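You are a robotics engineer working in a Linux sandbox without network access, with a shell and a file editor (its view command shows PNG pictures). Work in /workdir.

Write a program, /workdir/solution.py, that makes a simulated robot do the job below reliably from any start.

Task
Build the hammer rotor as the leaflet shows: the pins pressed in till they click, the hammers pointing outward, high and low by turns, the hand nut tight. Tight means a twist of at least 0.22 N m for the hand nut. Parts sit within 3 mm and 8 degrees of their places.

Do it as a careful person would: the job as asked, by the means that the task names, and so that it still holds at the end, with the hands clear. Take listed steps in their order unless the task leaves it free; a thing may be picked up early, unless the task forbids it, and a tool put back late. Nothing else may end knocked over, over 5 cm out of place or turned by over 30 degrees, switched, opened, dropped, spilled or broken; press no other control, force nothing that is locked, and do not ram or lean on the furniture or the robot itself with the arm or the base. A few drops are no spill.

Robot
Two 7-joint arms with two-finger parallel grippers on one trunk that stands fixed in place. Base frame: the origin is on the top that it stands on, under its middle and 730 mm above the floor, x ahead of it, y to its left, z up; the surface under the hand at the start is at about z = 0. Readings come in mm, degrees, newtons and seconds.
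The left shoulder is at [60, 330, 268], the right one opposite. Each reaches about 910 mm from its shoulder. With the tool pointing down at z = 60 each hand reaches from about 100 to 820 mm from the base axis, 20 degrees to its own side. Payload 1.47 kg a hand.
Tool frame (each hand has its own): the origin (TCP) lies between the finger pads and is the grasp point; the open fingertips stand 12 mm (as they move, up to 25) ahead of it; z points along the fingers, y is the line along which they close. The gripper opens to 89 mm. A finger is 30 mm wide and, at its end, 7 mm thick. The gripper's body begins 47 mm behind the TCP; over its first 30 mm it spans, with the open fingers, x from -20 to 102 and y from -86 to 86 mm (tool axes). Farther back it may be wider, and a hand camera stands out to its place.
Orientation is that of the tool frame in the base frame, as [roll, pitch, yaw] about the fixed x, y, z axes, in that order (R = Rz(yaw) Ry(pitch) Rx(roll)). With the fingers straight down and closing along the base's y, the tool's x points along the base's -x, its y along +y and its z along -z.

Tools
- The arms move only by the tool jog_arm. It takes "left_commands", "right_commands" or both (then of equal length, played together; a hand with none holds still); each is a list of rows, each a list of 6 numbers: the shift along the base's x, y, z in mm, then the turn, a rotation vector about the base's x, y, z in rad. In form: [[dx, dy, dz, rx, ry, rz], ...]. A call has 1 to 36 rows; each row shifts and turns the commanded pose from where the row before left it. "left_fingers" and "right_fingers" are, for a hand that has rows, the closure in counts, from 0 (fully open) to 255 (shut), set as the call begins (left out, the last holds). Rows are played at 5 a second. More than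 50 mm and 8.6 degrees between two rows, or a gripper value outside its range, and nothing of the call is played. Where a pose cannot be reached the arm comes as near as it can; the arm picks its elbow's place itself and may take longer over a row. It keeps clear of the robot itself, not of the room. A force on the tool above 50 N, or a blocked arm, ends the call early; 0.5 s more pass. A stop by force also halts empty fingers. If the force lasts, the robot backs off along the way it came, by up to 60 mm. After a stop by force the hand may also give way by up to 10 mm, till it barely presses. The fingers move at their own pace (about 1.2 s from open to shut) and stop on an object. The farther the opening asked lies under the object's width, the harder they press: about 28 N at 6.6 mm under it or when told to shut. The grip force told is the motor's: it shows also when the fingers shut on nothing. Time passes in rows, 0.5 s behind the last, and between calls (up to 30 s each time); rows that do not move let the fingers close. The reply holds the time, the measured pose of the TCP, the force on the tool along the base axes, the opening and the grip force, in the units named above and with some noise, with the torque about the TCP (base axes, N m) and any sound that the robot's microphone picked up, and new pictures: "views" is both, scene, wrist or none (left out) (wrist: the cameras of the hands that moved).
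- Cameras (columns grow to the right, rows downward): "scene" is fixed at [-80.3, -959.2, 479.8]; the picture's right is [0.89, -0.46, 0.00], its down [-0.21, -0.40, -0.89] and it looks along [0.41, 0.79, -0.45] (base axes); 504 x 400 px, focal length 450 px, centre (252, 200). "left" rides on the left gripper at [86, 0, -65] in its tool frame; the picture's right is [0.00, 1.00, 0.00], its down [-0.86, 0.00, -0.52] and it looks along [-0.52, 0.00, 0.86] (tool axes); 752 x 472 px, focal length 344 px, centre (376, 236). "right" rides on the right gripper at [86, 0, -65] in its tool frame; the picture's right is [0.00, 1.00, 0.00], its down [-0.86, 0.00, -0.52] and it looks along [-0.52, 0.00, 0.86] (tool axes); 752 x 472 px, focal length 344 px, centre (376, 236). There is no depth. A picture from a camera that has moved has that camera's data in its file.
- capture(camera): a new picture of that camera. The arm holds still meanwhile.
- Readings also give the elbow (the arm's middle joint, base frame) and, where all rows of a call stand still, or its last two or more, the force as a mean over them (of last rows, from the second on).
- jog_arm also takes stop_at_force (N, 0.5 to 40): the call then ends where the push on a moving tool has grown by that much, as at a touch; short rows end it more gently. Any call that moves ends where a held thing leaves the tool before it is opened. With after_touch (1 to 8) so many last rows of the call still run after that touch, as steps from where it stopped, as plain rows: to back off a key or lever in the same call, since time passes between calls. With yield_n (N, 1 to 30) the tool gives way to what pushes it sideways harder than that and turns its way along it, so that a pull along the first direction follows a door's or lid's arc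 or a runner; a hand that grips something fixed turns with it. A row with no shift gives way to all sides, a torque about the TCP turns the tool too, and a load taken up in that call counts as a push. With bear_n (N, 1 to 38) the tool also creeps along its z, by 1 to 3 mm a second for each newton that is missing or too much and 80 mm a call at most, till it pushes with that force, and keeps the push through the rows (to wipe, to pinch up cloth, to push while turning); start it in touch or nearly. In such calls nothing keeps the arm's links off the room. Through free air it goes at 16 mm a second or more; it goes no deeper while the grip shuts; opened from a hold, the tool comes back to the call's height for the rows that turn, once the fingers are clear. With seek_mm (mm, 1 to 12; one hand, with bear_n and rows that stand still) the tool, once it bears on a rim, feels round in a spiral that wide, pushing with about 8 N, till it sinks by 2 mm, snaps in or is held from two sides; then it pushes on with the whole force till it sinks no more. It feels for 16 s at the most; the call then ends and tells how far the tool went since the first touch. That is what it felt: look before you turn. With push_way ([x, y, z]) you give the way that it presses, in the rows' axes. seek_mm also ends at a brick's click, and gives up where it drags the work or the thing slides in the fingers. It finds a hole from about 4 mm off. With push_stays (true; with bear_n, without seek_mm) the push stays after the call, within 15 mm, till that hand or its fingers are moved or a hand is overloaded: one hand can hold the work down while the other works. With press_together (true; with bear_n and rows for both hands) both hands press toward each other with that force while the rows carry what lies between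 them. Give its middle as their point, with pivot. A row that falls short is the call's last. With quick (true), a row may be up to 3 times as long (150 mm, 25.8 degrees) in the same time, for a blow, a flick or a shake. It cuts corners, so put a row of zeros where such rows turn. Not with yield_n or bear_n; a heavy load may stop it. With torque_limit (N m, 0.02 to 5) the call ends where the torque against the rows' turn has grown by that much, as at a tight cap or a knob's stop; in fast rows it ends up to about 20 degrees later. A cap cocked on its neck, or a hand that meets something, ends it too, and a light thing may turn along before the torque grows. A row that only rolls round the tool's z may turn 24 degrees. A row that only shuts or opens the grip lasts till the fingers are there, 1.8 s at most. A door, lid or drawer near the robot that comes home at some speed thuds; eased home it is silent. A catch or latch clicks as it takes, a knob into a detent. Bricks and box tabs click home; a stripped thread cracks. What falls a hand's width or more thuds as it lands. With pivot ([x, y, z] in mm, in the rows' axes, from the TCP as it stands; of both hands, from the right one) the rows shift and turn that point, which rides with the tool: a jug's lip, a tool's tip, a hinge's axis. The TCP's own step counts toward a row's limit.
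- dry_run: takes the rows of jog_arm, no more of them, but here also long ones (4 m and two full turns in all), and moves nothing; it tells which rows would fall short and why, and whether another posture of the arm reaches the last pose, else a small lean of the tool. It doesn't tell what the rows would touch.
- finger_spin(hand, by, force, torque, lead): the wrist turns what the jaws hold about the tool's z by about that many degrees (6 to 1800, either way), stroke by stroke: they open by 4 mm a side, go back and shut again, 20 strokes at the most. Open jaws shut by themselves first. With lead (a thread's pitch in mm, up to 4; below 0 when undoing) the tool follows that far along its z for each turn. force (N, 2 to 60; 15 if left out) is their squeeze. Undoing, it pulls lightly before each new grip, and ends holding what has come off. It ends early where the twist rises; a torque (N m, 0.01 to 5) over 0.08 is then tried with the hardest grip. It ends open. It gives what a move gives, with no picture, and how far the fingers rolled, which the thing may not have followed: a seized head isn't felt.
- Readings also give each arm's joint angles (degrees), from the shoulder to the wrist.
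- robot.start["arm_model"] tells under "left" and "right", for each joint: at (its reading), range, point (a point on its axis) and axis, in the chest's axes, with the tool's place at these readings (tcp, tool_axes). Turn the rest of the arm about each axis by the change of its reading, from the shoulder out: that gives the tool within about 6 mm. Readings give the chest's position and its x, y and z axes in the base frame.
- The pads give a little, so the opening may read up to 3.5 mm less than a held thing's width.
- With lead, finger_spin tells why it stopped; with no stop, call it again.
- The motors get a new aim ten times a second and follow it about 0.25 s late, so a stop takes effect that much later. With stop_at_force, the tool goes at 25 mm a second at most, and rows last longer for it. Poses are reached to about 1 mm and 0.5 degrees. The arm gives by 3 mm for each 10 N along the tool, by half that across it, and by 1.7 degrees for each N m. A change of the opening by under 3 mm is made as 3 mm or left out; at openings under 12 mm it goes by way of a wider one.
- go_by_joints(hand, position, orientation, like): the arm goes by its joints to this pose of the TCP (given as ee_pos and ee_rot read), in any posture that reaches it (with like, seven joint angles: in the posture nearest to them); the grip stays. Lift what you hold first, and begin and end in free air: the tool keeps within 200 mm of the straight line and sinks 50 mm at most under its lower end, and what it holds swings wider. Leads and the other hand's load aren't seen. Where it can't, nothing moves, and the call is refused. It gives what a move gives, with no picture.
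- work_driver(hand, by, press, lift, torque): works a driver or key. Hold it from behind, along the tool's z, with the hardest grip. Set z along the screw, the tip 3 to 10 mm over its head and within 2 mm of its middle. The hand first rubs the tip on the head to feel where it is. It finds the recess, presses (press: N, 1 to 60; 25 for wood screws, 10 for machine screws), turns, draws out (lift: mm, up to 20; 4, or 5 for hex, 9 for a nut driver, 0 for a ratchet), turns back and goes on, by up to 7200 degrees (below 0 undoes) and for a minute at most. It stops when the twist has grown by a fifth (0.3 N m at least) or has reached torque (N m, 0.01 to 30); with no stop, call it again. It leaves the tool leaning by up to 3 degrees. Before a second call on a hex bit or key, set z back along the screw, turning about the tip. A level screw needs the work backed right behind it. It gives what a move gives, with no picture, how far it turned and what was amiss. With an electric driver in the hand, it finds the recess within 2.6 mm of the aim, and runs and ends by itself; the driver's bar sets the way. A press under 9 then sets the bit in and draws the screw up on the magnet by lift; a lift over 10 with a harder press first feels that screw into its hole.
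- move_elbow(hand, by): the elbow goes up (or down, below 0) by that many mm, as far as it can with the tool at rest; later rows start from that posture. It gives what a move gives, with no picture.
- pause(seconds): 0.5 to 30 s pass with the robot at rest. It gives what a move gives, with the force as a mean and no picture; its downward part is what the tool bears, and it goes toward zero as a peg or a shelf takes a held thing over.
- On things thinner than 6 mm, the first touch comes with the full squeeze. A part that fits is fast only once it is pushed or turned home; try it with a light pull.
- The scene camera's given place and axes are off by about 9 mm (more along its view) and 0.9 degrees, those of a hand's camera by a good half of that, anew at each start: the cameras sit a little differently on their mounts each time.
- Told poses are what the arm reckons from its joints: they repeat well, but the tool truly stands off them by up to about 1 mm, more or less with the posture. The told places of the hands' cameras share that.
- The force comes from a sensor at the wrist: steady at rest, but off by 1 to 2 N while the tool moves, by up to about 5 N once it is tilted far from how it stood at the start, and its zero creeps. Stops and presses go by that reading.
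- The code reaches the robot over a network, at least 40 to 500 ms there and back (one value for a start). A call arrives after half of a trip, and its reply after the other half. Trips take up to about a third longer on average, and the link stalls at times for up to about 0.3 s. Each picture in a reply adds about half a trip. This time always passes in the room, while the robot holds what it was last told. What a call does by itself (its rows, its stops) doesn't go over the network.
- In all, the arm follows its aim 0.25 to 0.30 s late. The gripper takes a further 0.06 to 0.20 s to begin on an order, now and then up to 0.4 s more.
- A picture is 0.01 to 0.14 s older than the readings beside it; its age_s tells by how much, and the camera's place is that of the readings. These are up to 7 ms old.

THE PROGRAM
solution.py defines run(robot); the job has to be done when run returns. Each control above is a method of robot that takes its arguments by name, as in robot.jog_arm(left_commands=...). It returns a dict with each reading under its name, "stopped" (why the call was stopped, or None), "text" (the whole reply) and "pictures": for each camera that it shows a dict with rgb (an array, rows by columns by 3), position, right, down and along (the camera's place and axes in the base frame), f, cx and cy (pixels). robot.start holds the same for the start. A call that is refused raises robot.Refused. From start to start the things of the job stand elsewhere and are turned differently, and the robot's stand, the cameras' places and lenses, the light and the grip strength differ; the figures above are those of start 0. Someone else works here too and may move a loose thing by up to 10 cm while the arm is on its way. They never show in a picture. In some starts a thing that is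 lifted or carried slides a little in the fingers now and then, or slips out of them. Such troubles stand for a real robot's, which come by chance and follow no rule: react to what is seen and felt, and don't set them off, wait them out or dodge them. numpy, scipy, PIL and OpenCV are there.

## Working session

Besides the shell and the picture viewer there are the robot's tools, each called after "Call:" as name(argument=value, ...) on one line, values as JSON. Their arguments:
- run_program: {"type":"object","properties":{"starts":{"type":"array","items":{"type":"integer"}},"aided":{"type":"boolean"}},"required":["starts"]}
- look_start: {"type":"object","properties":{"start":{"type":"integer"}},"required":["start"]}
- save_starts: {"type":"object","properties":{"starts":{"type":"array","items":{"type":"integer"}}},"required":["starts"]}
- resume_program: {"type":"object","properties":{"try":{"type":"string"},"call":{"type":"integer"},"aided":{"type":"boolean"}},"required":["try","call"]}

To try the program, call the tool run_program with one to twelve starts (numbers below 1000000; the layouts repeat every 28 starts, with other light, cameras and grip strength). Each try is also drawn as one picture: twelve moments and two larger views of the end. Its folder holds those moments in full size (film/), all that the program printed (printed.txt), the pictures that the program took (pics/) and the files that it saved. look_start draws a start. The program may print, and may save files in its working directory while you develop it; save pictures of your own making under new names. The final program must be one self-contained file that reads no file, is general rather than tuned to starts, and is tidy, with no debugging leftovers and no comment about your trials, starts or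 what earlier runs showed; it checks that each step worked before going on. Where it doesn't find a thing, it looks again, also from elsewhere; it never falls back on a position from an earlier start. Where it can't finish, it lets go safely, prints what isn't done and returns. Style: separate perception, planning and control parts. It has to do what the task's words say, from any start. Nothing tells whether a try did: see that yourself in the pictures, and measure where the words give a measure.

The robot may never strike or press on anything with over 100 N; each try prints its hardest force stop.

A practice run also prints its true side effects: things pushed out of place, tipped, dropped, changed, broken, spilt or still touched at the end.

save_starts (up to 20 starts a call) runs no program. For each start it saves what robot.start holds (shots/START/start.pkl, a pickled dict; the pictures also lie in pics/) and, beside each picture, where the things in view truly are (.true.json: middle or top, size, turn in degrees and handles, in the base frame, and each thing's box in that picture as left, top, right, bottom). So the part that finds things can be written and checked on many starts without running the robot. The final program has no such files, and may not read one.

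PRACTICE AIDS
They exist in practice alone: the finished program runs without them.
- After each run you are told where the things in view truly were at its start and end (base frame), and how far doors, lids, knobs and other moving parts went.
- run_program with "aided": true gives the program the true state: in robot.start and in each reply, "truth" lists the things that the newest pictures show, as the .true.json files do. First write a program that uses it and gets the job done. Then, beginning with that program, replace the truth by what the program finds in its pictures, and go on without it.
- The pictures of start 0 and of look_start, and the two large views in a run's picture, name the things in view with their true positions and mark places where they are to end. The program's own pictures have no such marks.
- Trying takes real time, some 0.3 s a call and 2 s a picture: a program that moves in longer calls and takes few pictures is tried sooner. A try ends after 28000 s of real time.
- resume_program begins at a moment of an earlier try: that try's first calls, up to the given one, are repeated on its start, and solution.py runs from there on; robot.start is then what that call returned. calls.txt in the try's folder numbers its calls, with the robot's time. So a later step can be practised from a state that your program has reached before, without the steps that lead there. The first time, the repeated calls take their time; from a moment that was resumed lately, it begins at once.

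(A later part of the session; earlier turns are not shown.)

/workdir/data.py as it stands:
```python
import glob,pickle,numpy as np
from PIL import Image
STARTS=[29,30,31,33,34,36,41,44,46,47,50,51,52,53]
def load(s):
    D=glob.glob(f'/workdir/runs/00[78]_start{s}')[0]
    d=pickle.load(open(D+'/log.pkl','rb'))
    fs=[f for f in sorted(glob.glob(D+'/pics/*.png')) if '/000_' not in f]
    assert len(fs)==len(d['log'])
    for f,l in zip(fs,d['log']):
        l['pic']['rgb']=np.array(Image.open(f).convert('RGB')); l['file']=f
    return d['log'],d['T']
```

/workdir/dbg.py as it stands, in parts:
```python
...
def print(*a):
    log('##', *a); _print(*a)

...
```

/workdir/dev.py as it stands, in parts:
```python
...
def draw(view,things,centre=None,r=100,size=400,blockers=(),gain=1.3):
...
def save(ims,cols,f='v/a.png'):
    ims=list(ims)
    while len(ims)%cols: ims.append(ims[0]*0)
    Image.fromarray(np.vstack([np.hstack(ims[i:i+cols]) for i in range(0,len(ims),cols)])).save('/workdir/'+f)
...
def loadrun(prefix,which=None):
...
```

```bash
cd /workdir && ./lg 019_start1 | sed -E 's/ T \[[^]]*\]//' | awk '/mark 312 recover/{p=1} p' | grep -v "^[0-9].*views: wrist" | cut -c1-220 | grep -vE "^3[1-6][0-9] " | sed -n '8,22p'; ./lg 019_start1 | grep -E "plan upper spacer 3|track short|parts short" | tail -12; echo; ./lg 019_start1 | sed -E 's/ T \[[^]]*\]//' | grep -E "^(9[5-9]|10[0-3]|11[2-8]|14[3-9]) " | cut -c1-220
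```

```text
  # parts short spacer 1 False [202. 338.  10.] T84 q0.53 n292;
  # fixtures [(board [365.0 249.0 0.0] 0) (sockets [365.0 249.0 0.0] 0) (board [333.0 -354.0 0.0] 2) (rails [333.0 -354.0 0.0] 2) (pedestal [333.0 -354.0 0.0] 2) (leaflet [547.0 -66.0 0.0] -2)]
373 t784 {right 14} [248.8 -600.2 369.7] [179.9 0.2 -54.7] F [-0.1 -0.3 -0.6] w 0.0 23.3 ez449  | 
375 t787 {left 12 f153} [249.5 343.8 87.4] [-179.9 35.1 8.4] F [-0.1 -0.2 0.1] w 36.0 0.2 ez543  | 
  # plan upper spacer 3 left [202. 338.  10.] T84 RESTAGE lean35 [ 5.2   0.   22.15] cost8.1
  # track short spacer [ 0.9 -0.2  0. ] [-0.  -0.  -4.2] q0.70 n61 TRUE-est [-0.1  0.3  0.2] y-86.0 T90
377 t792 {left 18 stop_at_force: 6} [216.1 339.7 36.7] [179.9 35.1 4.6] F [0.0 -0.2 0.3] w 36.0 0.1 ez550 STOP | stopped in row 18 (left hand): asked force
## upper spacer 3: the fingers met something on their way in
== mark 377 recover wall1031
379 t797 {left 18 f255} [194.8 216.8 165.3] [180.0 0.4 -100.0] F [0.1 -0.2 0.3] w 0.0 22.1 ez374  | 
382 t802 {left 14 f255} [280.8 340.1 215.4] [179.8 -0.7 0.2] F [0.0 -0.3 0.1] w 0.0 22.6 ez429  | 
385 t807 {left 14 f255} [194.8 463.8 167.3] [179.9 -0.1 100.1] F [0.1 -0.3 0.3] w 0.0 22.7 ez399  | 
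388 t812 {left 14 f255} [276.3 589.4 348.0] [-179.9 -21.8 -0.1] F [0.0 -0.5 0.4] w 0.0 22.2 ez359  | 
391 t815 {left 6 f255} [444.8 520.0 347.1] [179.8 -22.3 0.2] F [-0.4 -0.3 0.4] w 0.0 22.7 ez444  | 
394 t819 {left 8 f255} [273.9 330.5 346.9] [180.0 -22.2 -0.1] F [0.1 -0.3 0.5] w 0.0 22.5 ez373  | 
  # parts short spacer 1 False [202. 338.  10.] T84 q0.53 n292;
  # plan upper spacer 3 left [202. 338.  10.] T84 RESTAGE lean35 [ 5.2   0.   22.15] cost8.1
  # track short spacer [ 0.9 -0.2  0. ] [-0.  -0.  -4.2] q0.70 n61 TRUE-est [-0.1  0.3  0.2] y-86.0 T90
  # parts short spacer 1 False [203. 338.  10.] T88 q0.56 n312;
  # plan upper spacer 3 left [203. 338.  10.] T88 RESTAGE lean35 [ 5.2   0.   22.15] cost8.6
  # track short spacer [ 0.6 -0.2  0. ] [ 0.   0.  -0.1] q0.70 n60 TRUE-est [-0.3  0.3  0.1] y-86.0 T90
  # parts short spacer 1 False [203. 338.  10.] T89 q0.57 n312;
  # plan upper spacer 3 left [203. 338.  10.] T89 RESTAGE lean35 [ 5.2   0.   22.15] cost8.7
  # track short spacer [0.6 0.  0. ] [ 0.   0.  -0.6] q0.71 n60 TRUE-est [-0.1  0.2  0.2] y-86.0 T90
  # parts short spacer 1 False [203. 338.  10.] T86 q0.56 n312;
  # plan upper spacer 3 left [203. 338.  10.] T86 RESTAGE lean35 [ 5.2   0.   22.15] cost8.3
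  # track short spacer [ 1.2 -0.   0. ] [-0.  -0.  -1.1] q0.69 n60 TRUE-est [-0.7  0.3  0.1] y-86.0 T90

96 t193 {left 11} [402.8 -97.3 189.1] [179.6 0.0 0.5] F [0.0 0.1 -0.5] w 10.1 27.6 ez530  | 
97 t194 {left 1 views: wrist} [403.0 -96.8 189.2] [179.6 0.0 0.5] F [0.0 -0.1 -0.3] w 10.1 27.9 ez530  | 
98 t199 {left 20 stop_at_force: 6} [402.7 -95.1 89.2] [-179.9 0.1 0.5] F [0.0 0.0 -0.2] w 10.1 28.1 ez508  | 
99 t201 {left 9 stop_at_force: 7} [403.3 -95.6 75.4] [179.8 -0.1 0.5] F [1.6 -1.7 -3.4] w 10.1 27.5 ez503 STOP | stopped in row 9 (left hand): asked force
100 t204 {left 10 stop_at_force: 14} [403.4 -96.4 72.8] [-179.7 0.1 1.0] F [-2.9 3.4 12.3] w 10.1 28.0 ez501  | heard: snap
101 t206 {left 1 f197} [403.4 -96.3 72.8] [-179.7 0.1 1.0] F [0.1 0.0 0.4] w 20.9 0.1 ez501  | 
102 t207 {left 5} [403.0 -95.4 132.3] [-179.7 0.1 1.0] F [0.1 -0.1 0.0] w 20.9 0.0 ez519  | 
103 t208 {left 1 views: wrist} [403.3 -95.3 132.1] [-179.7 0.1 1.0] F [0.0 0.0 0.1] w 20.9 0.2 ez519  | 
112 t225 {left 1 views: wrist} [348.1 -71.7 189.2] [-179.8 -0.2 65.8] F [0.0 -0.4 -0.1] w 9.6 27.7 ez551  | 
113 t230 {left 20 stop_at_force: 6} [348.3 -71.9 89.4] [180.0 0.1 65.3] F [0.1 -0.3 0.1] w 9.6 27.9 ez529  | 
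114 t232 {left 9 stop_at_force: 7} [348.9 -71.7 82.2] [179.9 0.1 65.3] F [0.0 -0.3 0.0] w 9.6 27.2 ez527 STOP | stopped in row 6 (left hand): asked force
115 t234 {left 6 stop_at_force: 11} [348.5 -72.1 72.6] [-179.9 -0.1 65.3] F [-2.0 3.6 9.1] w 9.6 27.4 ez523  | heard: snap
116 t235 {left 1 f198} [348.4 -72.1 72.5] [-179.9 -0.1 65.3] F [0.1 -0.1 0.6] w 19.7 0.1 ez523  | 
117 t237 {left 5} [348.4 -71.9 136.5] [-179.9 -0.1 65.3] F [0.3 -0.3 0.5] w 19.7 0.1 ez541  | 
118 t238 {left 1 views: wrist} [348.4 -71.8 136.5] [-179.9 -0.1 65.3] F [-0.1 -0.1 0.2] w 19.7 0.1 ez541  | 
143 t292 {left 1 views: wrist} [377.6 -148.7 189.4] [179.8 -0.2 -59.4] F [0.0 -0.2 0.0] w 10.1 28.6 ez512  | 
144 t297 {left 20 stop_at_force: 6} [377.1 -149.2 88.8] [179.9 0.3 -59.0] F [0.1 -0.5 -0.2] w 10.1 27.3 ez486  | 
145 t299 {left 9 stop_at_force: 7} [378.2 -149.8 76.4] [-180.0 0.0 -59.1] F [1.3 -2.3 -1.8] w 10.1 27.9 ez481 STOP | stopped in row 9 (left hand): asked force
146 t302 {left 10 stop_at_force: 14} [378.8 -150.5 72.7] [-180.0 -0.1 -59.1] F [-2.3 2.8 12.4] w 10.1 27.5 ez479  | heard: snap
147 t304 {left 1 f197} [378.9 -150.5 72.6] [-180.0 0.0 -59.1] F [-0.1 -0.2 0.5] w 20.4 0.0 ez479  | 
148 t306 {left 5} [377.6 -149.4 133.2] [180.0 -0.1 -59.2] F [0.2 -0.1 0.2] w 20.9 0.1 ez500  | 
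149 t306 {left 1 views: wrist} [377.7 -149.4 132.8] [-180.0 0.0 -59.1] F [0.0 -0.3 0.2] w 20.9 0.0 ez500  | 
```

```bash
cd /workdir && ./lg 019_start2 | grep -E "^( +#|##|==)" | grep -vE "holding|seated hammer|fixtures" | cut -c1-190 | grep -vE "track rotor \[ ?-?0\.[0-9 ] +-?0\.[0-9 ] .*q0.[5-9]" | head -150
```

```text
  # find_hub [ 405.22 -122.37    0.  ]
  # calibrate 5 [ 0.2 -1.   0. ] [ 0.   0.  -0.6] [-0.21 -0.55 -9.49] [0.79 0.62 0.79 0.69 0.77]
  # calibrate 5 [1.4 0.6 0. ] [ 0.  0. -0.] [1.64 0.51 2.22] [0.8 0.7 0.82 0.78 0.71]
  # find_rotor [ 0.9 -0.2  0. ] [ 0.   0.  -0.2] q0.72 n995
  # parts rotor disc 1 False [ 396. -292.   20.] T0 q0.69 n1541;
  # parts hammer 4 False [ 276. -332.   17.] T0 q0.78 n633; [ 279. -388.   17.] T1 q0.73 n645; [ 283. -444.   17.] T0 q0.72 n644; [ 287. -500.   17.] T1 q0.71 n651;
  # parts washer 1 False [ 396. -478.   17.] T0 q0.79 n389;
  # parts hand nut 1 False [ 519. -475.   16.] T0 q0.72 n361;
  # parts pin 4 False [449. 284.  43.] T0 q0.51 n390; [450. 117.  43.] T0 q0.50 n390; [449. 228.  43.] T0 q0.50 n390; [449. 172.  43.] T0 q0.46 n390;
  # parts short spacer 4 False [296. 301.  15.] T0 q0.82 n328; [237. 280.  15.] T2 q0.81 n332; [ 82. 234.   7.] T4 q0.70 n332; [217. 154.  13.] T0 q0.66 n332;
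  # parts long spacer 4 False [488. 218.  25.] T0 q0.86 n409; [388. 284.  25.] T0 q0.86 n409; [542. 289.  12.] T89 q0.71 n310; [365. 338.  11.] T88 q0.65 n379;
== mark 86 done first look wall188
  # plan pin 1 right [450. 117.  43.] T0 direct lean0 [ 0.    0.   32.04] cost0.0
  # track pin [-0.8 -0.3  0. ] [ 0.  0. -0.] q0.71 n78 TRUE-est [ 0.4 -0.8  0. ] y-90.0 T0
  # load [0. 0. 0.] [0. 0. 0.] q0.57 n95 TRUE-est [ 0.2 -0.4  0.8] y-70.0 T0
  # lowered True [ 0.7 -2.5 -2.3] entry 10.0
  # seated pin 1 [-0.1 -0.1  1.1] [-0.6 -2.4 -0. ] q0.73 n82
== mark 102 done pin 1 wall259
  # plan pin 2 left [449. 172.  43.] T0 direct lean0 [ 0.    0.   32.04] cost0.0
  # track pin [-0.5  0.2  0. ] [ 0.  0. -0.] q0.70 n78 TRUE-est [ 1.2 -0.7  0. ] y-90.0 T0
  # load [0. 0. 0.] [0. 0. 0.] q0.61 n95 TRUE-est [-0.5 -0.2 -0.4] y129.0 T0
  # lowered True [ 0.4 -0.5  1.6] entry 10.0
  # seated pin 2 [-0.4 -0.1 -0.2] [ 0.1  0.3 -0. ] q0.66 n82
== mark 119 done pin 2 wall303
  # plan pin 3 left [449. 228.  43.] T0 direct lean0 [ 0.    0.   32.04] cost0.0
  # track pin [-0.7  0.5  0. ] [ 0.  0. -0.] q0.71 n78 TRUE-est [ 1.4 -0.7  0. ] y-90.0 T0
  # load [0. 0. 0.] [0. 0. 0.] q0.64 n95 TRUE-est [ 0.9 -1.4 -0.5] y-156.0 T0
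  # lowered True [ 0.1 -0.7  0.5] entry 10.0
  # seated pin 3 [0.6 0.1 1.4] [-0.6  1.  -0. ] q0.79 n82
== mark 135 done pin 3 wall353
  # plan pin 4 left [449. 284.  43.] T0 direct lean0 [ 0.    0.   32.04] cost0.0
  # track pin [-0.6 -0.3  0. ] [0. 0. 0.] q0.61 n78 TRUE-est [ 1.5 -0.1  0. ] y-90.0 T0
  # load [0. 0. 0.] [0. 0. 0.] q0.57 n95 TRUE-est [ 1.6 -0.5  0.1] y-117.0 T0
  # lowered True [ 0.5 -0.8  2.7] entry 10.0
  # seated pin 4 [0.6 0.  1.3] [ 1.2  1.9 -0. ] q0.61 n82
== mark 151 done pin 4 wall393
  # plan lower spacer 2 right [217. 154.  13.] T0 direct lean0 [ 0.    0.   22.18] cost0.0
  # track short spacer [-0.8  0.5  0. ] [ 0.  0. -0.] q0.82 n65 TRUE-est [ 0.4 -1.4  0. ] y-117.0 T0
  # load [0. 0. 0.] [0. 0. 0.] q0.71 n65 TRUE-est [ 0.8 -1.   1.3] y-32.0 T0
  # track rotor [0.5 1.1 0. ] [0.  0.  0.1] q0.70 n397 TRUE-est [ 0.3 -1.   0. ] y83.0 T0
  # lowered True [ 0.1 -0.2 -0.9] entry 58.0
  # seated lower spacer 2 [-0.2  0.2  0.9] [-1.   0.3  0. ] q0.77 n54
== mark 167 done lower spacer 2 wall438
  # plan lower spacer 4 left [296. 301.  15.] T0 direct lean0 [ 0.   -0.   22.18] cost0.0
  # track short spacer [ 0.6 -0.4  0. ] [-0.   0.  -0.2] q0.88 n65 TRUE-est [-0.5 -0.1 -2. ] y-160.0 T0
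  # load [0. 0. 0.] [0. 0. 0.] q0.70 n65 TRUE-est [-0.   1.3 -2.5] y178.0 T1
  # lowered True [ 0.8 -0.8  2.6] entry 58.0
  # seated lower spacer 4 [-0.2 -0.2  0.9] [-0.1 -0.4 -0. ] q0.75 n55
== mark 184 done lower spacer 4 wall489
  # plan lower spacer 1 left [488. 218.  25.] T0 direct lean0 [ 0.    0.   23.18] cost0.0
  # track long spacer [ 0.5 -0.3  0. ] [ 0.  -0.  -0.1] q0.86 n81 TRUE-est [ 0.   0.  -1.8] y-27.0 T0
  # load [0. 0. 0.] [0. 0. 0.] q0.67 n81 TRUE-est [ 0.2  0.3 -1.9] y65.0 T0
  # lowered True [0.6 0.  1.7] entry 58.0
  # seated lower spacer 1 [0.1 0.  1. ] [-0.2 -0.7 -0. ] q0.74 n70
== mark 198 done lower spacer 1 wall535
  # plan lower spacer 3 left [388. 284.  25.] T0 direct lean0 [-0.    0.   23.18] cost0.0
  # track long spacer [ 0.4 -0.2  0. ] [-0.  0.  0.] q0.90 n81 TRUE-est [-0.1 -0.2 -1.8] y-176.0 T0
## lower spacer 3: the left arm did not arrive: stopped in row 11 (left hand): the held thing left the tool; the commanded pose is now the measured one
== mark 206 recover wall552
  # track rotor [0.5 1.2 0. ] [0.  0.  0.7] q0.49 n2042 TRUE-est [ 0.2 -0.   0. ] y83.0 T0
  # find_rotor [0.6 1.2 0. ] [0.  0.  0.7] q0.50 n2042
  # parts rotor disc 1 False [ 394. -292.   20.] T0 q0.58 n1504;
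  # parts hammer 4 False [ 275. -331.   18.] T0 q0.79 n633; [ 286. -499.   17.] T0 q0.74 n655; [ 283. -443.   17.] T0 q0.74 n645; [ 279. -387.   17.] T0 q0.73 n645;
  # parts washer 1 False [ 395. -477.   15.] T2 q0.83 n388;
  # parts hand nut 1 False [ 518. -473.   15.] T0 q0.74 n433;
  # parts short spacer 2 False [237. 280.  13.] T0 q0.66 n331; [ 81. 234.   5.] T0 q0.73 n331;
  # parts long spacer 3 False [542. 289.  12.] T89 q0.76 n310; [365. 338.  12.] T89 q0.65 n357; [333.  53.  11.] T89 q0.65 n370;
  # plan lower spacer 3 right [333.  53.  11.] T89 RESTAGE lean35 [ 0.57 -0.   24.36] cost16.5
  # track long spacer [-1.9 -0.3  0. ] [-0.   0.   0.4] q0.78 n62 TRUE-est [ 2.4  0.4 -1.5] y110.0 T90
## lower spacer 3: the long spacer did not come up in the fingers
== mark 271 recover wall713
  # find_rotor [0.7 0.6 0. ] [ 0.   0.  -0.3] q0.56 n2037
  # parts rotor disc 1 False [ 395. -292.   20.] T0 q0.63 n1473;
  # parts hammer 4 False [ 276. -331.   17.] T0 q0.79 n634; [ 280. -388.   17.] T1 q0.75 n647; [ 287. -500.   17.] T0 q0.73 n651; [ 283. -444.   17.] T0 q0.72 n646;
  # parts washer 1 False [ 396. -478.   17.] T0 q0.80 n390;
  # parts hand nut 1 False [ 519. -475.   16.] T0 q0.73 n428;
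  # parts short spacer 2 False [237. 280.  13.] T0 q0.77 n331; [ 82. 234.   5.] T0 q0.52 n330;
  # parts long spacer 3 False [542. 289.  11.] T89 q0.66 n332; [319.  48.   8.] T88 q0.63 n371; [365. 338.  10.] T89 q0.59 n344;
  # plan lower spacer 3 left [319.  48.   8.] T88 RESTAGE lean35 [ 1.15  0.   26.82] cost20.0
  # track long spacer [-4.9 -0.3  0. ] [0.  0.  0.2] q0.72 n82 TRUE-est [ 4.4 -0.2  1.8] y-90.0 T90
  # plan lower spacer 3 left [315.  47.   8.] T88 RESTAGE lean34 [ 1.15  0.   26.82] cost20.0
  # track long spacer [-0.  0.  0.] [-0.   0.   0.2] q0.72 n82 TRUE-est [ 4.4 -0.2  1.8] y-90.0 T90
== mark 347 set down wall920
  # plan lower spacer 3 right [280.  10.  15.] T0 direct lean0 [ 0.    0.   23.18] cost0.0
  # track long spacer [-1.1 -0.3  0. ] [ 0.  0. -0.] q0.89 n81 TRUE-est [ 0.3 -0.8  0. ] y42.0 T180
## lower spacer 3: the long spacer did not come up in the fingers
== mark 358 recover wall940
  # find_rotor [-0.1  0.6  0. ] [0. 0. 0.] q0.57 n2036
  # parts rotor disc 1 False [ 395. -291.   20.] T0 q0.62 n1538;
  # parts hammer 4 False [ 276. -330.   18.] T1 q0.74 n635; [ 279. -386.   17.] T1 q0.74 n645; [ 283. -442.   17.] T0 q0.73 n644; [ 287. -498.   16.] T0 q0.73 n651;
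  # parts washer 1 False [ 396. -476.   17.] T0 q0.77 n389;
  # parts hand nut 1 False [ 519. -473.   16.] T0 q0.64 n436;
  # parts short spacer 2 False [237. 281.  15.] T1 q0.81 n330; [ 81. 234.   5.] T0 q0.63 n331;
  # parts long spacer 3 False [278.  11.  15.] T0 q0.79 n410; [542. 289.  13.] T89 q0.72 n328; [365. 338.  12.] T89 q0.67 n354;
  # plan lower spacer 3 right [278.  11.  15.] T0 direct lean0 [ 0.    0.   23.18] cost0.0
  # track long spacer [-1.8  0.4  0. ] [0. 0. 0.] q0.89 n82 
  # load [0. 0. 0.] [0. 0. 0.] q0.66 n82 TRUE-est [-0.1 -0.1  0.1] y-108.0 T180
  # lowered True [-0.5 -0.   0.3] entry 58.0
  # seated lower spacer 3 [-0.5  0.5  0.4] [ 0.2  0.1 -0. ] q0.81 n70
== mark 433 done lower spacer 3 wall1127
  # plan hammer 2 right [ 276. -330.   18.] T1 direct lean1 [-9.    0.   23.89] cost4.3
  # track hammer [-0.9 -0.4  0. ] [-0.   0.  -0.1] q0.64 n112 TRUE-est [-0.6 -2.7  1.1] y4.0 T0
  # load [0. 0. 0.] [0. 0. 0.] q0.67 n112 TRUE-est [ 0.1 -1.2  1.4] y-7.0 T1
  # lowered True [ 0.2 -0.1 -1.4] entry 48.0
  # track rotor [-0.2 -0.   0. ] [0.  0.  0.4] q0.45 n590 TRUE-est [ 0.8 -2.1  0. ] y83.0 T0
== mark 447 done hammer 2 wall1177
  # plan hammer 4 right [ 279. -386.   17.] T1 direct lean1 [-9.    0.   23.89] cost4.3
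  # track hammer [-0.8 -0.1  0. ] [-0.   0.   0.2] q0.70 n112 TRUE-est [-0.6 -1.8  1.9] y1.0 T0
  # load [-0.  -0.  -2.2] [ 0.3 -0.1  0. ] q0.79 n112 TRUE-est [ 1.2 -1.7  0.7] y173.0 T1
  # lowered True [ 0.4  0.3 -0.2] entry 48.0
== mark 461 done hammer 4 wall1239
  # plan hammer 1 right [ 283. -442.   17.] T0 direct lean12 [ 8.5  0.  21.9] cost9.2
  # track hammer [-1.4 -0.5  0. ] [-0.   0.  -0.1] q0.64 n112 TRUE-est [ 0.1 -1.6  2.3] y2.0 T0
  # load [0. 0. 0.] [0. 0. 0.] q0.66 n112 TRUE-est [ 0.8 -0.7  2.8] y83.0 T0
  # track rotor [-0. -0.  0.] [0.  0.  0.2] q0.62 n611 TRUE-est [ 0.4 -2.1  0. ] y83.0 T0
  # lowered True [ 0.2  0.  -3.3] entry 28.0
== mark 475 done hammer 1 wall1298
  # plan hammer 3 right [ 287. -498.   16.] T0 direct lean12 [ 8.5  0.  21.9] cost8.2
  # track hammer [-1.2 -0.5  0. ] [0. 0. 0.] q0.60 n112 TRUE-est [ 0.1 -1.5  2.7] y6.0 T0
  # load [0. 0. 0.] [0. 0. 0.] q0.79 n112 TRUE-est [ 0.4 -2.4  2.5] y-97.0 T1
  # track rotor [ 1.4 -0.   0. ] [ 0.   0.  -0.1] q0.69 n612 TRUE-est [-0.7 -2.1  0. ] y83.0 T0
  # lowered True [ 0.7  0.2 -2.3] entry 28.0
== mark 489 done hammer 3 wall1350
  # plan upper spacer 2 left [542. 289.  13.] T89 RESTAGE lean35 [-1.43  0.   23.13] cost14.8
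  # track long spacer [ 4.3 -0.6  0. ] [-0.  -0.   0.3] q0.77 n81 TRUE-est [-3.4  0.7 -2.9] y90.0 T90
  # plan upper spacer 2 left [546. 288.  13.] T89 RESTAGE lean35 [-1.43 -0.   23.13] cost14.8
  # track long spacer [0.1 0.2 0. ] [-0.   0.  -0.4] q0.76 n81 TRUE-est [-3.6  0.5 -2.9] y90.0 T90
== mark 505 set down wall1387
  # plan upper spacer 2 left [600. 250.  15.] T0 direct lean0 [ 0.    0.   23.18] cost0.0
  # track long spacer [-1.9 -1.9  0. ] [ 0.  0. -0.] q0.90 n81 TRUE-est [ 1.1 -0.3  0. ] y-87.0 T0
  # load [0. 0. 0.] [0. 0. 0.] q0.72 n81 TRUE-est [ 0.2 -0.5  0.8] y108.0 T0
  # track rotor [ 0.4 -2.   0. ] [ 0.  0. -0.] q0.66 n698 TRUE-est [-0.9 -0.4  0. ] y83.0 T0
  # lowered True [ 0.6 -0.4 -0.2] entry 40.0
  # seated upper spacer 2 [-0.6  0.1  2.6] [-0.7 -0.2  0. ] q0.73 n74
== mark 520 done upper spacer 2 wall1442
  # plan upper spacer 4 right [365. 338.  12.] T89 RESTAGE lean45 [-2.12  0.   23.06] cost16.9
  # track long spacer [ 0.2 -0.4  0. ] [ 0.  -0.   0.3] q0.78 n62 TRUE-est [-0.3  0.  -2.2] y12.0 T90
== mark 534 set down wall1487
  # plan upper spacer 4 right [300. 170.  23.] T0 direct lean0 [ 0.    0.   23.18] cost0.0
  # track long spacer [-2.1  2.7  0. ] [ 0.  0. -0.] q0.89 n82 TRUE-est [ 0.1 -0.8  0. ] y-170.0 T180
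  # load [0. 0. 0.] [0. 0. 0.] q0.76 n82 TRUE-est [-0.9 -0.9  0.5] y141.0 T179
  # track rotor [-0.1  1.3  0. ] [0.  0.  0.1] q0.63 n709 TRUE-est [-1.  -1.4  0. ] y83.0 T0
  # lowered True [ 0.4  0.4 -0.2] entry 40.0
  # seated upper spacer 4 [0.3 1.  2.9] [-0.1  1.4  0. ] q0.76 n76
== mark 548 done upper spacer 4 wall1534
  # plan upper spacer 1 right [237. 281.  15.] T1 direct lean1 [ 0.    0.   22.18] cost0.0
  # track short spacer [-0.2  1.5  0. ] [ 0.  -0.   0.1] q0.88 n66 TRUE-est [ 0.1 -2.2 -2. ] y-170.0 T0
  # load [0. 0. 0.] [0. 0. 0.] q0.63 n66 TRUE-est [-0.8 -2.1 -1.1] y-160.0 T1
  # track rotor [ 0.3 -0.   0. ] [0. 0. 0.] q0.46 n813 TRUE-est [-1.3 -1.3  0. ] y83.0 T0
  # lowered True [-0.1 -0.1  1.4] entry 20.0
```

```bash
cd /workdir && ./lg 019_start5 | grep -E "^( +#|##|==)" | grep -vE "holding|seated hammer|parts (rotor|hammer|washer|hand)" | cut -c1-190 | grep -vE "track rotor \[ ?-?0\.[0-9 ] +-?0\.[0-9 ] .*q0.[5-9]" | head -90
```

```text
  # find_hub [ 341.87 -305.1     0.  ]
  # calibrate 5 [-6.   9.3  0. ] [ 0.   0.  -0.1] [-4.64  2.51  1.  ] [0.73 0.64 0.66 0.64 0.71]
  # calibrate 5 [-0.6  0.6  0. ] [ 0.   0.  -0.2] [10.42  0.02 -6.84] [0.76 0.65 0.75 0.66 0.75]
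  # find_rotor [-0.3 -0.1  0. ] [0.  0.  0.1] q0.65 n971
  # parts pin 4 False [450.  78.  43.] T0 q0.49 n374; [450. -34.  43.] T0 q0.48 n390; [450.  22.  43.] T0 q0.46 n371; [451. 134.  43.] T0 q0.45 n366;
  # parts short spacer 4 False [177. -63.   5.] T0 q0.73 n332; [269. 179.   7.] T26 q0.72 n330; [225. 154.  13.] T0 q0.70 n329; [210.  87.   9.] T42 q0.57 n331;
  # parts long spacer 4 False [504. -11.  23.] T0 q0.79 n409; [416. 154.  23.] T0 q0.79 n409; [504.  73.  23.] T0 q0.78 n405; [338. -95.  10.] T89 q0.64 n357;
  # fixtures [(board [366.0 50.0 0.0] 0) (sockets [366.0 50.0 0.0] 0) (board [329.0 -563.0 0.0] 10) (rails [329.0 -563.0 0.0] 10) (pedestal [329.0 -563.0 0.0] 10) (leaflet [567.0 -256.0 0.0]
== mark 86 done first look wall179
  # plan pin 1 right [450. -34.  43.] T0 direct lean0 [ 0.    0.   32.04] cost0.0
  # track pin [-1.3  0.4  0. ] [ 0.  0. -0.] q0.65 n78 TRUE-est [  1.1 167.7   0. ] y-90.0 T0
  # load [0. 0. 0.] [0. 0. 0.] q0.64 n76 TRUE-est [  73.6  427.5 -114.2] y-90.0 T0
  # lowered True [-0.3 -0.2  1.1] entry 10.0
  # seated pin 1 [ 0.7 -0.1  0.3] [ 0.3  1.7 -0. ] q0.64 n82
== mark 101 done pin 1 wall239
  # plan pin 2 right [450.  22.  43.] T0 direct lean0 [ 0.    0.   32.04] cost0.0
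  # track pin [-1.   0.6  0. ] [0. 0. 0.] q0.64 n78 TRUE-est [  0.8 111.8   0. ] y-90.0 T0
  # load [0. 0. 0.] [0. 0. 0.] q0.67 n76 TRUE-est [ 117.   387.3 -113.4] y-90.0 T0
  # lowered True [-0.  -0.3  1.7] entry 10.0
  # seated pin 2 [ 0.5 -0.5  0. ] [-0.1 -0.3  0. ] q0.64 n82
== mark 117 done pin 2 wall278
  # plan pin 3 right [450.  78.  43.] T0 direct lean0 [ 0.    0.   32.04] cost0.0
  # track pin [-1.   0.2  0. ] [ 0.  0. -0.] q0.66 n78 TRUE-est [ 1.2 56.1  0. ] y-90.0 T0
## pin 3: the right arm did not arrive: stopped in row 5 (right hand): the held thing left the tool; the commanded pose is now the measured one
== mark 125 recover wall296
  # find_rotor [ 0.5 -0.7  0. ] [ 0.   0.  -0.4] q0.60 n1419
  # parts pin 2 False [451. 134.  42.] T2 q0.51 n390;
  # parts short spacer 4 False [225. 154.  13.] T0 q0.71 n329; [178. -64.   5.] T0 q0.69 n332; [269. 179.   8.] T25 q0.68 n331; [210.  87.   9.] T43 q0.57 n292;
  # parts long spacer 4 False [503. -11.  23.] T0 q0.84 n408; [416. 154.  23.] T0 q0.76 n409; [508.  65.  23.] T0 q0.69 n405; [338. -95.   9.] T89 q0.70 n343;
  # parts pin 1 True [213. -13.  13.] T89 q0.49 n421;
  # fixtures [(board [365.0 49.0 0.0] 0) (sockets [365.0 49.0 0.0] 0) (board [329.0 -564.0 0.0] 10) (rails [329.0 -564.0 0.0] 10) (pedestal [329.0 -564.0 0.0] 10) (leaflet [568.0 -261.0 0.0]
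  # plan pin 3 right [451. 134.  42.] T2 direct lean2 [ 0.   -0.   32.04] cost0.0
  # track pin [-1.2 -0.1  0. ] [-0.  -0.   3.2] q0.59 n78 TRUE-est [ 0.3 -0.1  1.2] y-90.0 T0
  # load [0. 0. 0.] [0. 0. 0.] q0.63 n76 TRUE-est [ 1.1 -0.6  1.3] y-1.0 T1
  # lowered True [ 1.2 -0.9  0.6] entry 10.0
  # seated pin 3 [-0.   0.1 -2.3] [ 1.5  0.8 -0. ] q0.56 n80
== mark 216 done pin 3 wall544
  # plan pin 4 left [213. -13.  13.] T89 RESTAGE lean0 [-22.     0.    21.54] cost6.2
  # track pin [-1.8  0.7  0. ] [ 0.  -0.  -0.1] q0.47 n93 TRUE-est [  83.7 -285.8   29.1] y2.0 T3
## pin 4: the fingers closed to 0 mm instead of 10 mm
== mark 222 recover wall557
  # find_rotor [ 0.1 -0.2  0. ] [0.  0.  0.4] q0.58 n1593
  # parts pin 1 False
  # parts short spacer 4 False [178. -64.   5.] T0 q0.77 n329; [226. 154.  13.] T0 q0.73 n332; [270. 179.   8.] T24 q0.67 n330; [210.  87.   9.] T41 q0.63 n330;
  # parts long spacer 4 False [504. -12.  23.] T0 q0.81 n408; [417. 153.  23.] T0 q0.76 n410; [509.  64.  23.] T0 q0.68 n406; [338. -95.   9.] T89 q0.67 n356;
  # parts pin 1 True [212.  10.   4.] T89 q0.52 n401;
  # fixtures [(board [365.0 49.0 0.0] 0) (sockets [365.0 49.0 0.0] 0) (board [329.0 -563.0 0.0] 10) (rails [329.0 -563.0 0.0] 10) (pedestal [329.0 -563.0 0.0] 10) (leaflet [567.0 -256.0 0.0]
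## pin 4: no pin can be reached
== mark 284 recover wall696
  # find_rotor [ 0.2 -0.5  0. ] [0. 0. 0.] q0.61 n1562
  # parts pin 1 False
  # parts short spacer 4 False [225. 154.  12.] T4 q0.76 n277; [178. -64.   5.] T0 q0.75 n330; [269. 179.   8.] T25 q0.68 n310; [210.  87.   9.] T43 q0.65 n331;
  # parts long spacer 4 False [504. -12.  23.] T0 q0.81 n378; [416. 154.  23.] T0 q0.78 n409; [508.  64.  21.] T1 q0.70 n366; [338. -95.   9.] T89 q0.64 n376;
  # parts pin 1 True [214.   5.  15.] T89 q0.47 n397;
  # fixtures [(board [365.0 48.0 0.0] 0) (sockets [365.0 48.0 0.0] 0) (board [330.0 -563.0 0.0] 10) (rails [330.0 -563.0 0.0] 10) (pedestal [330.0 -563.0 0.0] 10) (leaflet [567.0 -260.0 0.0]
  # plan pin 4 right [214.   5.  15.] T89 RESTAGE lean4 [-0.35  0.   14.77] cost5.1
  # track pin [ 0.6 -0.4  0. ] [ 0.  -0.  -0.6] q0.34 n70 TRUE-est [  80.7 -302.3   27.3] y2.0 T3
## pin 4: the pin is not where it was
== mark 348 recover wall903
  # find_rotor [-0.2  0.5  0. ] [ 0.   0.  -0.2] q0.58 n1605
  # parts pin 1 False
  # parts short spacer 4 False [225. 154.  13.] T0 q0.78 n331; [178. -64.   5.] T0 q0.72 n331; [269. 179.   8.] T24 q0.66 n333; [210.  87.  10.] T41 q0.63 n331;
  # parts long spacer 4 False [417. 154.  21.] T0 q0.80 n345; [504. -12.  23.] T0 q0.75 n384; [508.  65.  23.] T0 q0.67 n406; [338. -95.  10.] T87 q0.63 n351;
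  # parts pin 1 True [212.  12.   7.] T89 q0.45 n382;
  # fixtures [(board [364.0 49.0 0.0] 0) (sockets [364.0 49.0 0.0] 0) (board [329.0 -562.0 0.0] 10) (rails [329.0 -562.0 0.0] 10) (pedestal [329.0 -562.0 0.0] 10) (leaflet [567.0 -257.0 0.0]
  # plan pin 4 right [212.  12.   7.] T89 RESTAGE lean19 [-0.34  0.   19.69] cost15.0
  # track pin [-0.8  0.2  0. ] [-0.   0.  -0.1] q0.65 n72 TRUE-est [  84.2 -310.7   35.3] y2.0 T3
## pin 4: the fingers closed to 0 mm instead of 70 mm
== mark 418 recover wall1091
  # find_rotor [ 0.5 -0.4  0. ] [0.  0.  0.3] q0.57 n1642
  # parts pin 1 False
  # parts short spacer 4 False [178. -64.   5.] T0 q0.76 n330; [236. 173.  13.] T0 q0.74 n329; [277. 194.   9.] T36 q0.67 n312; [212.  90.   7.] T20 q0.61 n328;
  # parts long spacer 4 False [506.  -7.  23.] T0 q0.81 n407; [427. 162.  21.] T0 q0.79 n345; [338. -95.  10.] T89 q0.66 n326; [515.  68.  23.] T0 q0.66 n406;
  # parts pin 1 True [214. -11.  14.] T89 q0.43 n414;
  # fixtures [(board [370.0 61.0 0.0] -4) (sockets [370.0 61.0 0.0] -4) (board [330.0 -564.0 0.0] 10) (rails [330.0 -564.0 0.0] 10) (pedestal [330.0 -564.0 0.0] 10) (leaflet [567.0 -260.0 0.
  # plan pin 4 left [214. -11.  14.] T89 RESTAGE lean4 [-0.31  0.   15.27] cost5.1
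  # track pin [ 2.1 -2.1  0. ] [-0.   0.  -0.7] q0.34 n70 TRUE-est [  78.7 -284.8   27.5] y2.0 T3
## pin 4: the pin is not where it was
## Gave up at: pin 4 [pin 4 is not on the rotor lower spacer 2 is not on the rotor lower spacer 4 is not on the rotor lower spacer 1 is not on the rotor lower spacer 3 is not on the rotor ha
== mark 485 end wall1252
```

```bash
cd /workdir && f(){ ./lg $1 | sed -E 's/ T \[[^]]*\]//' | grep -E "^($2) " | cut -c1-260; echo; }; f 019_start2 "20[1-6]|26[7-9]|27[0-1]|33[7-9]|34[0-7]|35[4-9]|360"; f 019_start5 "12[1-5]|21[8-9]|22[0-2]|41[4-8]|9[6-9]|10[01]"; ./lg 019_start5 | grep -c snap
```

```text
201 t476 {left 1 views: wrist} [388.4 284.1 117.9] [-179.9 0.6 -6.1] F [0.0 -0.1 0.0] w 35.1 0.1 ez564  | 
202 t481 {left 18 stop_at_force: 6} [388.9 284.0 47.2] [-179.9 0.7 -6.1] F [0.0 0.1 -0.1] w 35.1 0.2 ez564  | 
203 t483 {left 1 f255} [389.0 284.0 47.5] [-179.9 0.7 -6.1] F [0.0 0.1 -0.1] w 19.5 28.3 ez564  | 
204 t484 {left 4} [388.7 283.6 78.2] [-179.9 0.6 -6.1] F [-0.1 0.1 -0.3] w 19.5 28.0 ez565  | 
206 t488 {left 15} [396.9 -24.1 159.6] [179.9 0.3 -54.9] F [-0.1 -0.2 0.2] w 0.0 20.9 ez550 STOP | heard: thud stopped in row 11 (left hand): the held thing left the tool; the commanded pose is now the measured one
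267 t613 {right 9 f153} [280.9 33.4 88.1] [-179.9 -35.1 19.8] F [-0.5 -0.1 0.0] w 35.9 0.2 ez561  | 
268 t614 {right 1 views: wrist} [280.7 33.4 88.5] [-179.8 -35.0 19.8] F [-0.4 -0.1 0.1] w 35.9 0.1 ez561  | 
269 t619 {right 18 stop_at_force: 6} [317.3 48.6 31.8] [-180.0 -34.9 20.3] F [-0.6 -0.1 0.1] w 35.9 0.1 ez533  | 
270 t621 {right 1 f255} [317.0 48.5 31.5] [-180.0 -34.9 20.3] F [-0.3 0.0 0.2] w 20.0 27.3 ez533  | 
271 t623 {right 4} [316.8 48.3 60.5] [-179.9 -34.9 20.3] F [-0.4 0.1 0.0] w 0.0 14.9 ez547 STOP | stopped in row 4 (right hand): the held thing left the tool; the commanded pose is now the measured one
338 t760 {left 6 f153} [369.5 46.6 88.7] [-179.9 34.9 -0.5] F [-0.8 1.7 0.5] w 35.9 0.0 ez488  | 
339 t761 {left 1 views: wrist} [369.5 46.7 88.9] [-179.9 34.8 -0.5] F [-0.7 1.8 0.5] w 35.9 0.0 ez489  | 
340 t766 {left 18 stop_at_force: 6} [329.2 46.7 31.3] [-179.8 34.8 0.0] F [-0.4 1.4 0.7] w 35.9 0.0 ez482  | 
341 t768 {left 1 f255} [329.4 46.6 31.6] [-179.9 34.8 0.0] F [-0.4 1.3 0.8] w 20.0 27.5 ez482  | 
342 t769 {left 4} [329.8 46.7 61.5] [-179.9 34.8 0.0] F [-0.6 1.5 0.1] w 20.0 27.4 ez497  | 
344 t775 {left 21} [267.5 -9.4 59.9] [180.0 -53.7 59.7] F [2.0 0.5 -0.6] w 20.0 28.1 ez465  | 
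345 t779 {left 15 stop_at_force: 4} [268.0 -9.5 28.0] [180.0 -53.7 59.8] F [2.0 0.1 0.2] w 20.0 28.3 ez449 STOP | stopped in row 15 (left hand): asked force
346 t781 {left 1 f169} [268.1 -9.6 27.9] [-179.9 -53.7 60.2] F [2.1 0.0 -0.4] w 29.9 0.0 ez447  | 
347 t782 {left 3} [251.1 -37.6 51.7] [-179.9 -53.7 60.2] F [1.8 0.0 -0.4] w 29.9 0.1 ez447  | 
354 t796 {right 18 f153} [278.8 10.6 108.9] [179.9 0.1 62.7] F [-0.1 -0.1 -0.2] w 35.9 0.1 ez562  | 
355 t797 {right 1 views: wrist} [279.2 10.2 108.8] [179.9 0.0 62.6] F [-0.2 -0.2 -0.4] w 35.9 0.1 ez562  | 
356 t802 {right 18 stop_at_force: 6} [278.9 10.2 38.3] [179.9 0.0 62.2] F [-0.2 -0.2 -0.1] w 35.9 0.1 ez548  | 
357 t803 {right 1 f255} [278.9 10.1 38.4] [179.9 0.0 62.2] F [-0.3 -0.1 -0.1] w 20.0 27.6 ez548  | 
358 t805 {right 4} [279.3 10.5 68.9] [179.9 0.0 62.2] F [-0.1 0.0 -0.4] w 0.0 15.3 ez557 STOP | stopped in row 4 (right hand): the held thing left the tool; the commanded pose is now the measured one
360 t810 {right 18 f255} [215.9 10.3 214.4] [-179.9 0.1 180.0] F [-0.2 -0.2 -0.3] w 0.0 22.6 ez562  | 

96 t195 {right 20 stop_at_force: 6} [375.6 -293.8 89.5] [-179.9 -0.1 1.9] F [-0.1 -0.1 -0.3] w 10.0 27.9 ez564  | 
97 t197 {right 9 stop_at_force: 7} [376.1 -293.7 76.0] [-179.8 -0.2 1.9] F [2.5 0.5 -5.4] w 10.0 28.1 ez565 STOP | stopped in row 8 (right hand): asked force
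98 t200 {right 10 stop_at_force: 14} [377.5 -293.8 73.1] [-179.8 -0.4 1.9] F [2.3 0.9 -1.1] w 9.6 27.4 ez565 STOP | heard: snap stopped in row 10 (right hand): asked force
99 t201 {right 1 f198} [375.5 -294.3 72.9] [-179.9 0.2 1.9] F [0.0 0.1 0.1] w 19.6 0.1 ez565  | 
100 t203 {right 5} [375.4 -294.0 139.9] [-179.9 0.2 1.9] F [0.1 -0.1 -0.2] w 19.6 0.1 ez558  | 
101 t204 {right 1 views: wrist} [375.7 -293.6 139.8] [-179.9 0.3 1.9] F [0.1 0.0 -0.2] w 19.6 0.0 ez558  | 
121 t245 {right 18 stop_at_force: 6} [449.4 77.1 74.4] [-179.9 0.0 48.0] F [0.0 -0.2 0.0] w 25.5 0.0 ez497  | 
122 t246 {right 1 f255} [449.4 77.2 74.3] [-179.8 0.0 48.0] F [-0.4 0.6 0.1] w 9.6 27.7 ez497  | 
123 t248 {right 4} [448.9 77.2 104.6] [-179.9 0.0 48.0] F [0.0 -0.2 -0.2] w 9.6 27.7 ez506  | 
125 t250 {right 15} [435.3 43.9 186.4] [180.0 -0.1 55.7] F [0.2 0.0 0.1] w 0.0 22.3 ez540 STOP | stopped in row 5 (right hand): the held thing left the tool; the commanded pose is now the measured one
218 t440 {left 21 f181} [214.4 -34.9 104.7] [-179.7 0.1 -89.9] F [0.7 0.4 0.4] w 25.9 0.0 ez534  | 
219 t441 {left 1 views: wrist} [214.6 -34.8 104.5] [-179.7 0.0 -89.8] F [0.2 0.3 0.3] w 25.9 0.0 ez534  | 
220 t446 {left 18 stop_at_force: 6} [212.4 -35.1 34.4] [-179.7 0.0 -89.8] F [0.4 0.3 0.3] w 25.9 0.1 ez520  | 
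221 t447 {left 1 f255} [212.3 -35.1 34.4] [179.8 0.3 -89.8] F [0.5 0.4 0.4] w 0.0 22.5 ez520  | 
222 t449 {left 1 f181} [212.4 -35.1 34.4] [179.8 0.3 -89.8] F [0.4 0.5 0.4] w 25.9 0.0 ez520  | 
414 t810 {right 24 f9} [180.2 13.5 90.8] [179.9 -20.2 -0.4] F [0.1 -0.8 -1.4] w 85.1 0.1 ez545  | 
415 t811 {right 1 views: wrist} [180.7 13.0 90.7] [-180.0 -20.2 -0.4] F [0.4 -0.8 -1.1] w 85.1 0.1 ez546  | 
416 t815 {right 18 stop_at_force: 6} [204.2 12.8 25.9] [-180.0 -20.2 -0.4] F [0.3 -0.9 -1.3] w 85.1 0.0 ez537  | 
417 t818 {right 1 f255} [204.5 14.8 28.9] [-179.7 -20.1 -0.6] F [0.4 -2.0 7.8] w 0.0 21.6 ez539  | 
418 t820 {right 1 f11} [204.5 14.4 28.9] [-179.6 -20.2 -0.6] F [0.3 -0.7 -1.2] w 85.1 0.1 ez539  | 

3
```

```bash
cd /workdir && cat > t10.py <<'EOF'
from dev import *
V=loadrun('019_start5',[219,415,348,225,228]); print(V.keys())
V1=loadrun('019_start1',[376,383])
ims=[]
for v in list(V.values())+list(V1.values()):
    ims.append(draw(v,v.things,size=640))
save(ims,2)
EOF
python3 t10.py
```

```text
dict_keys([219, 225, 228, 348, 415])
```

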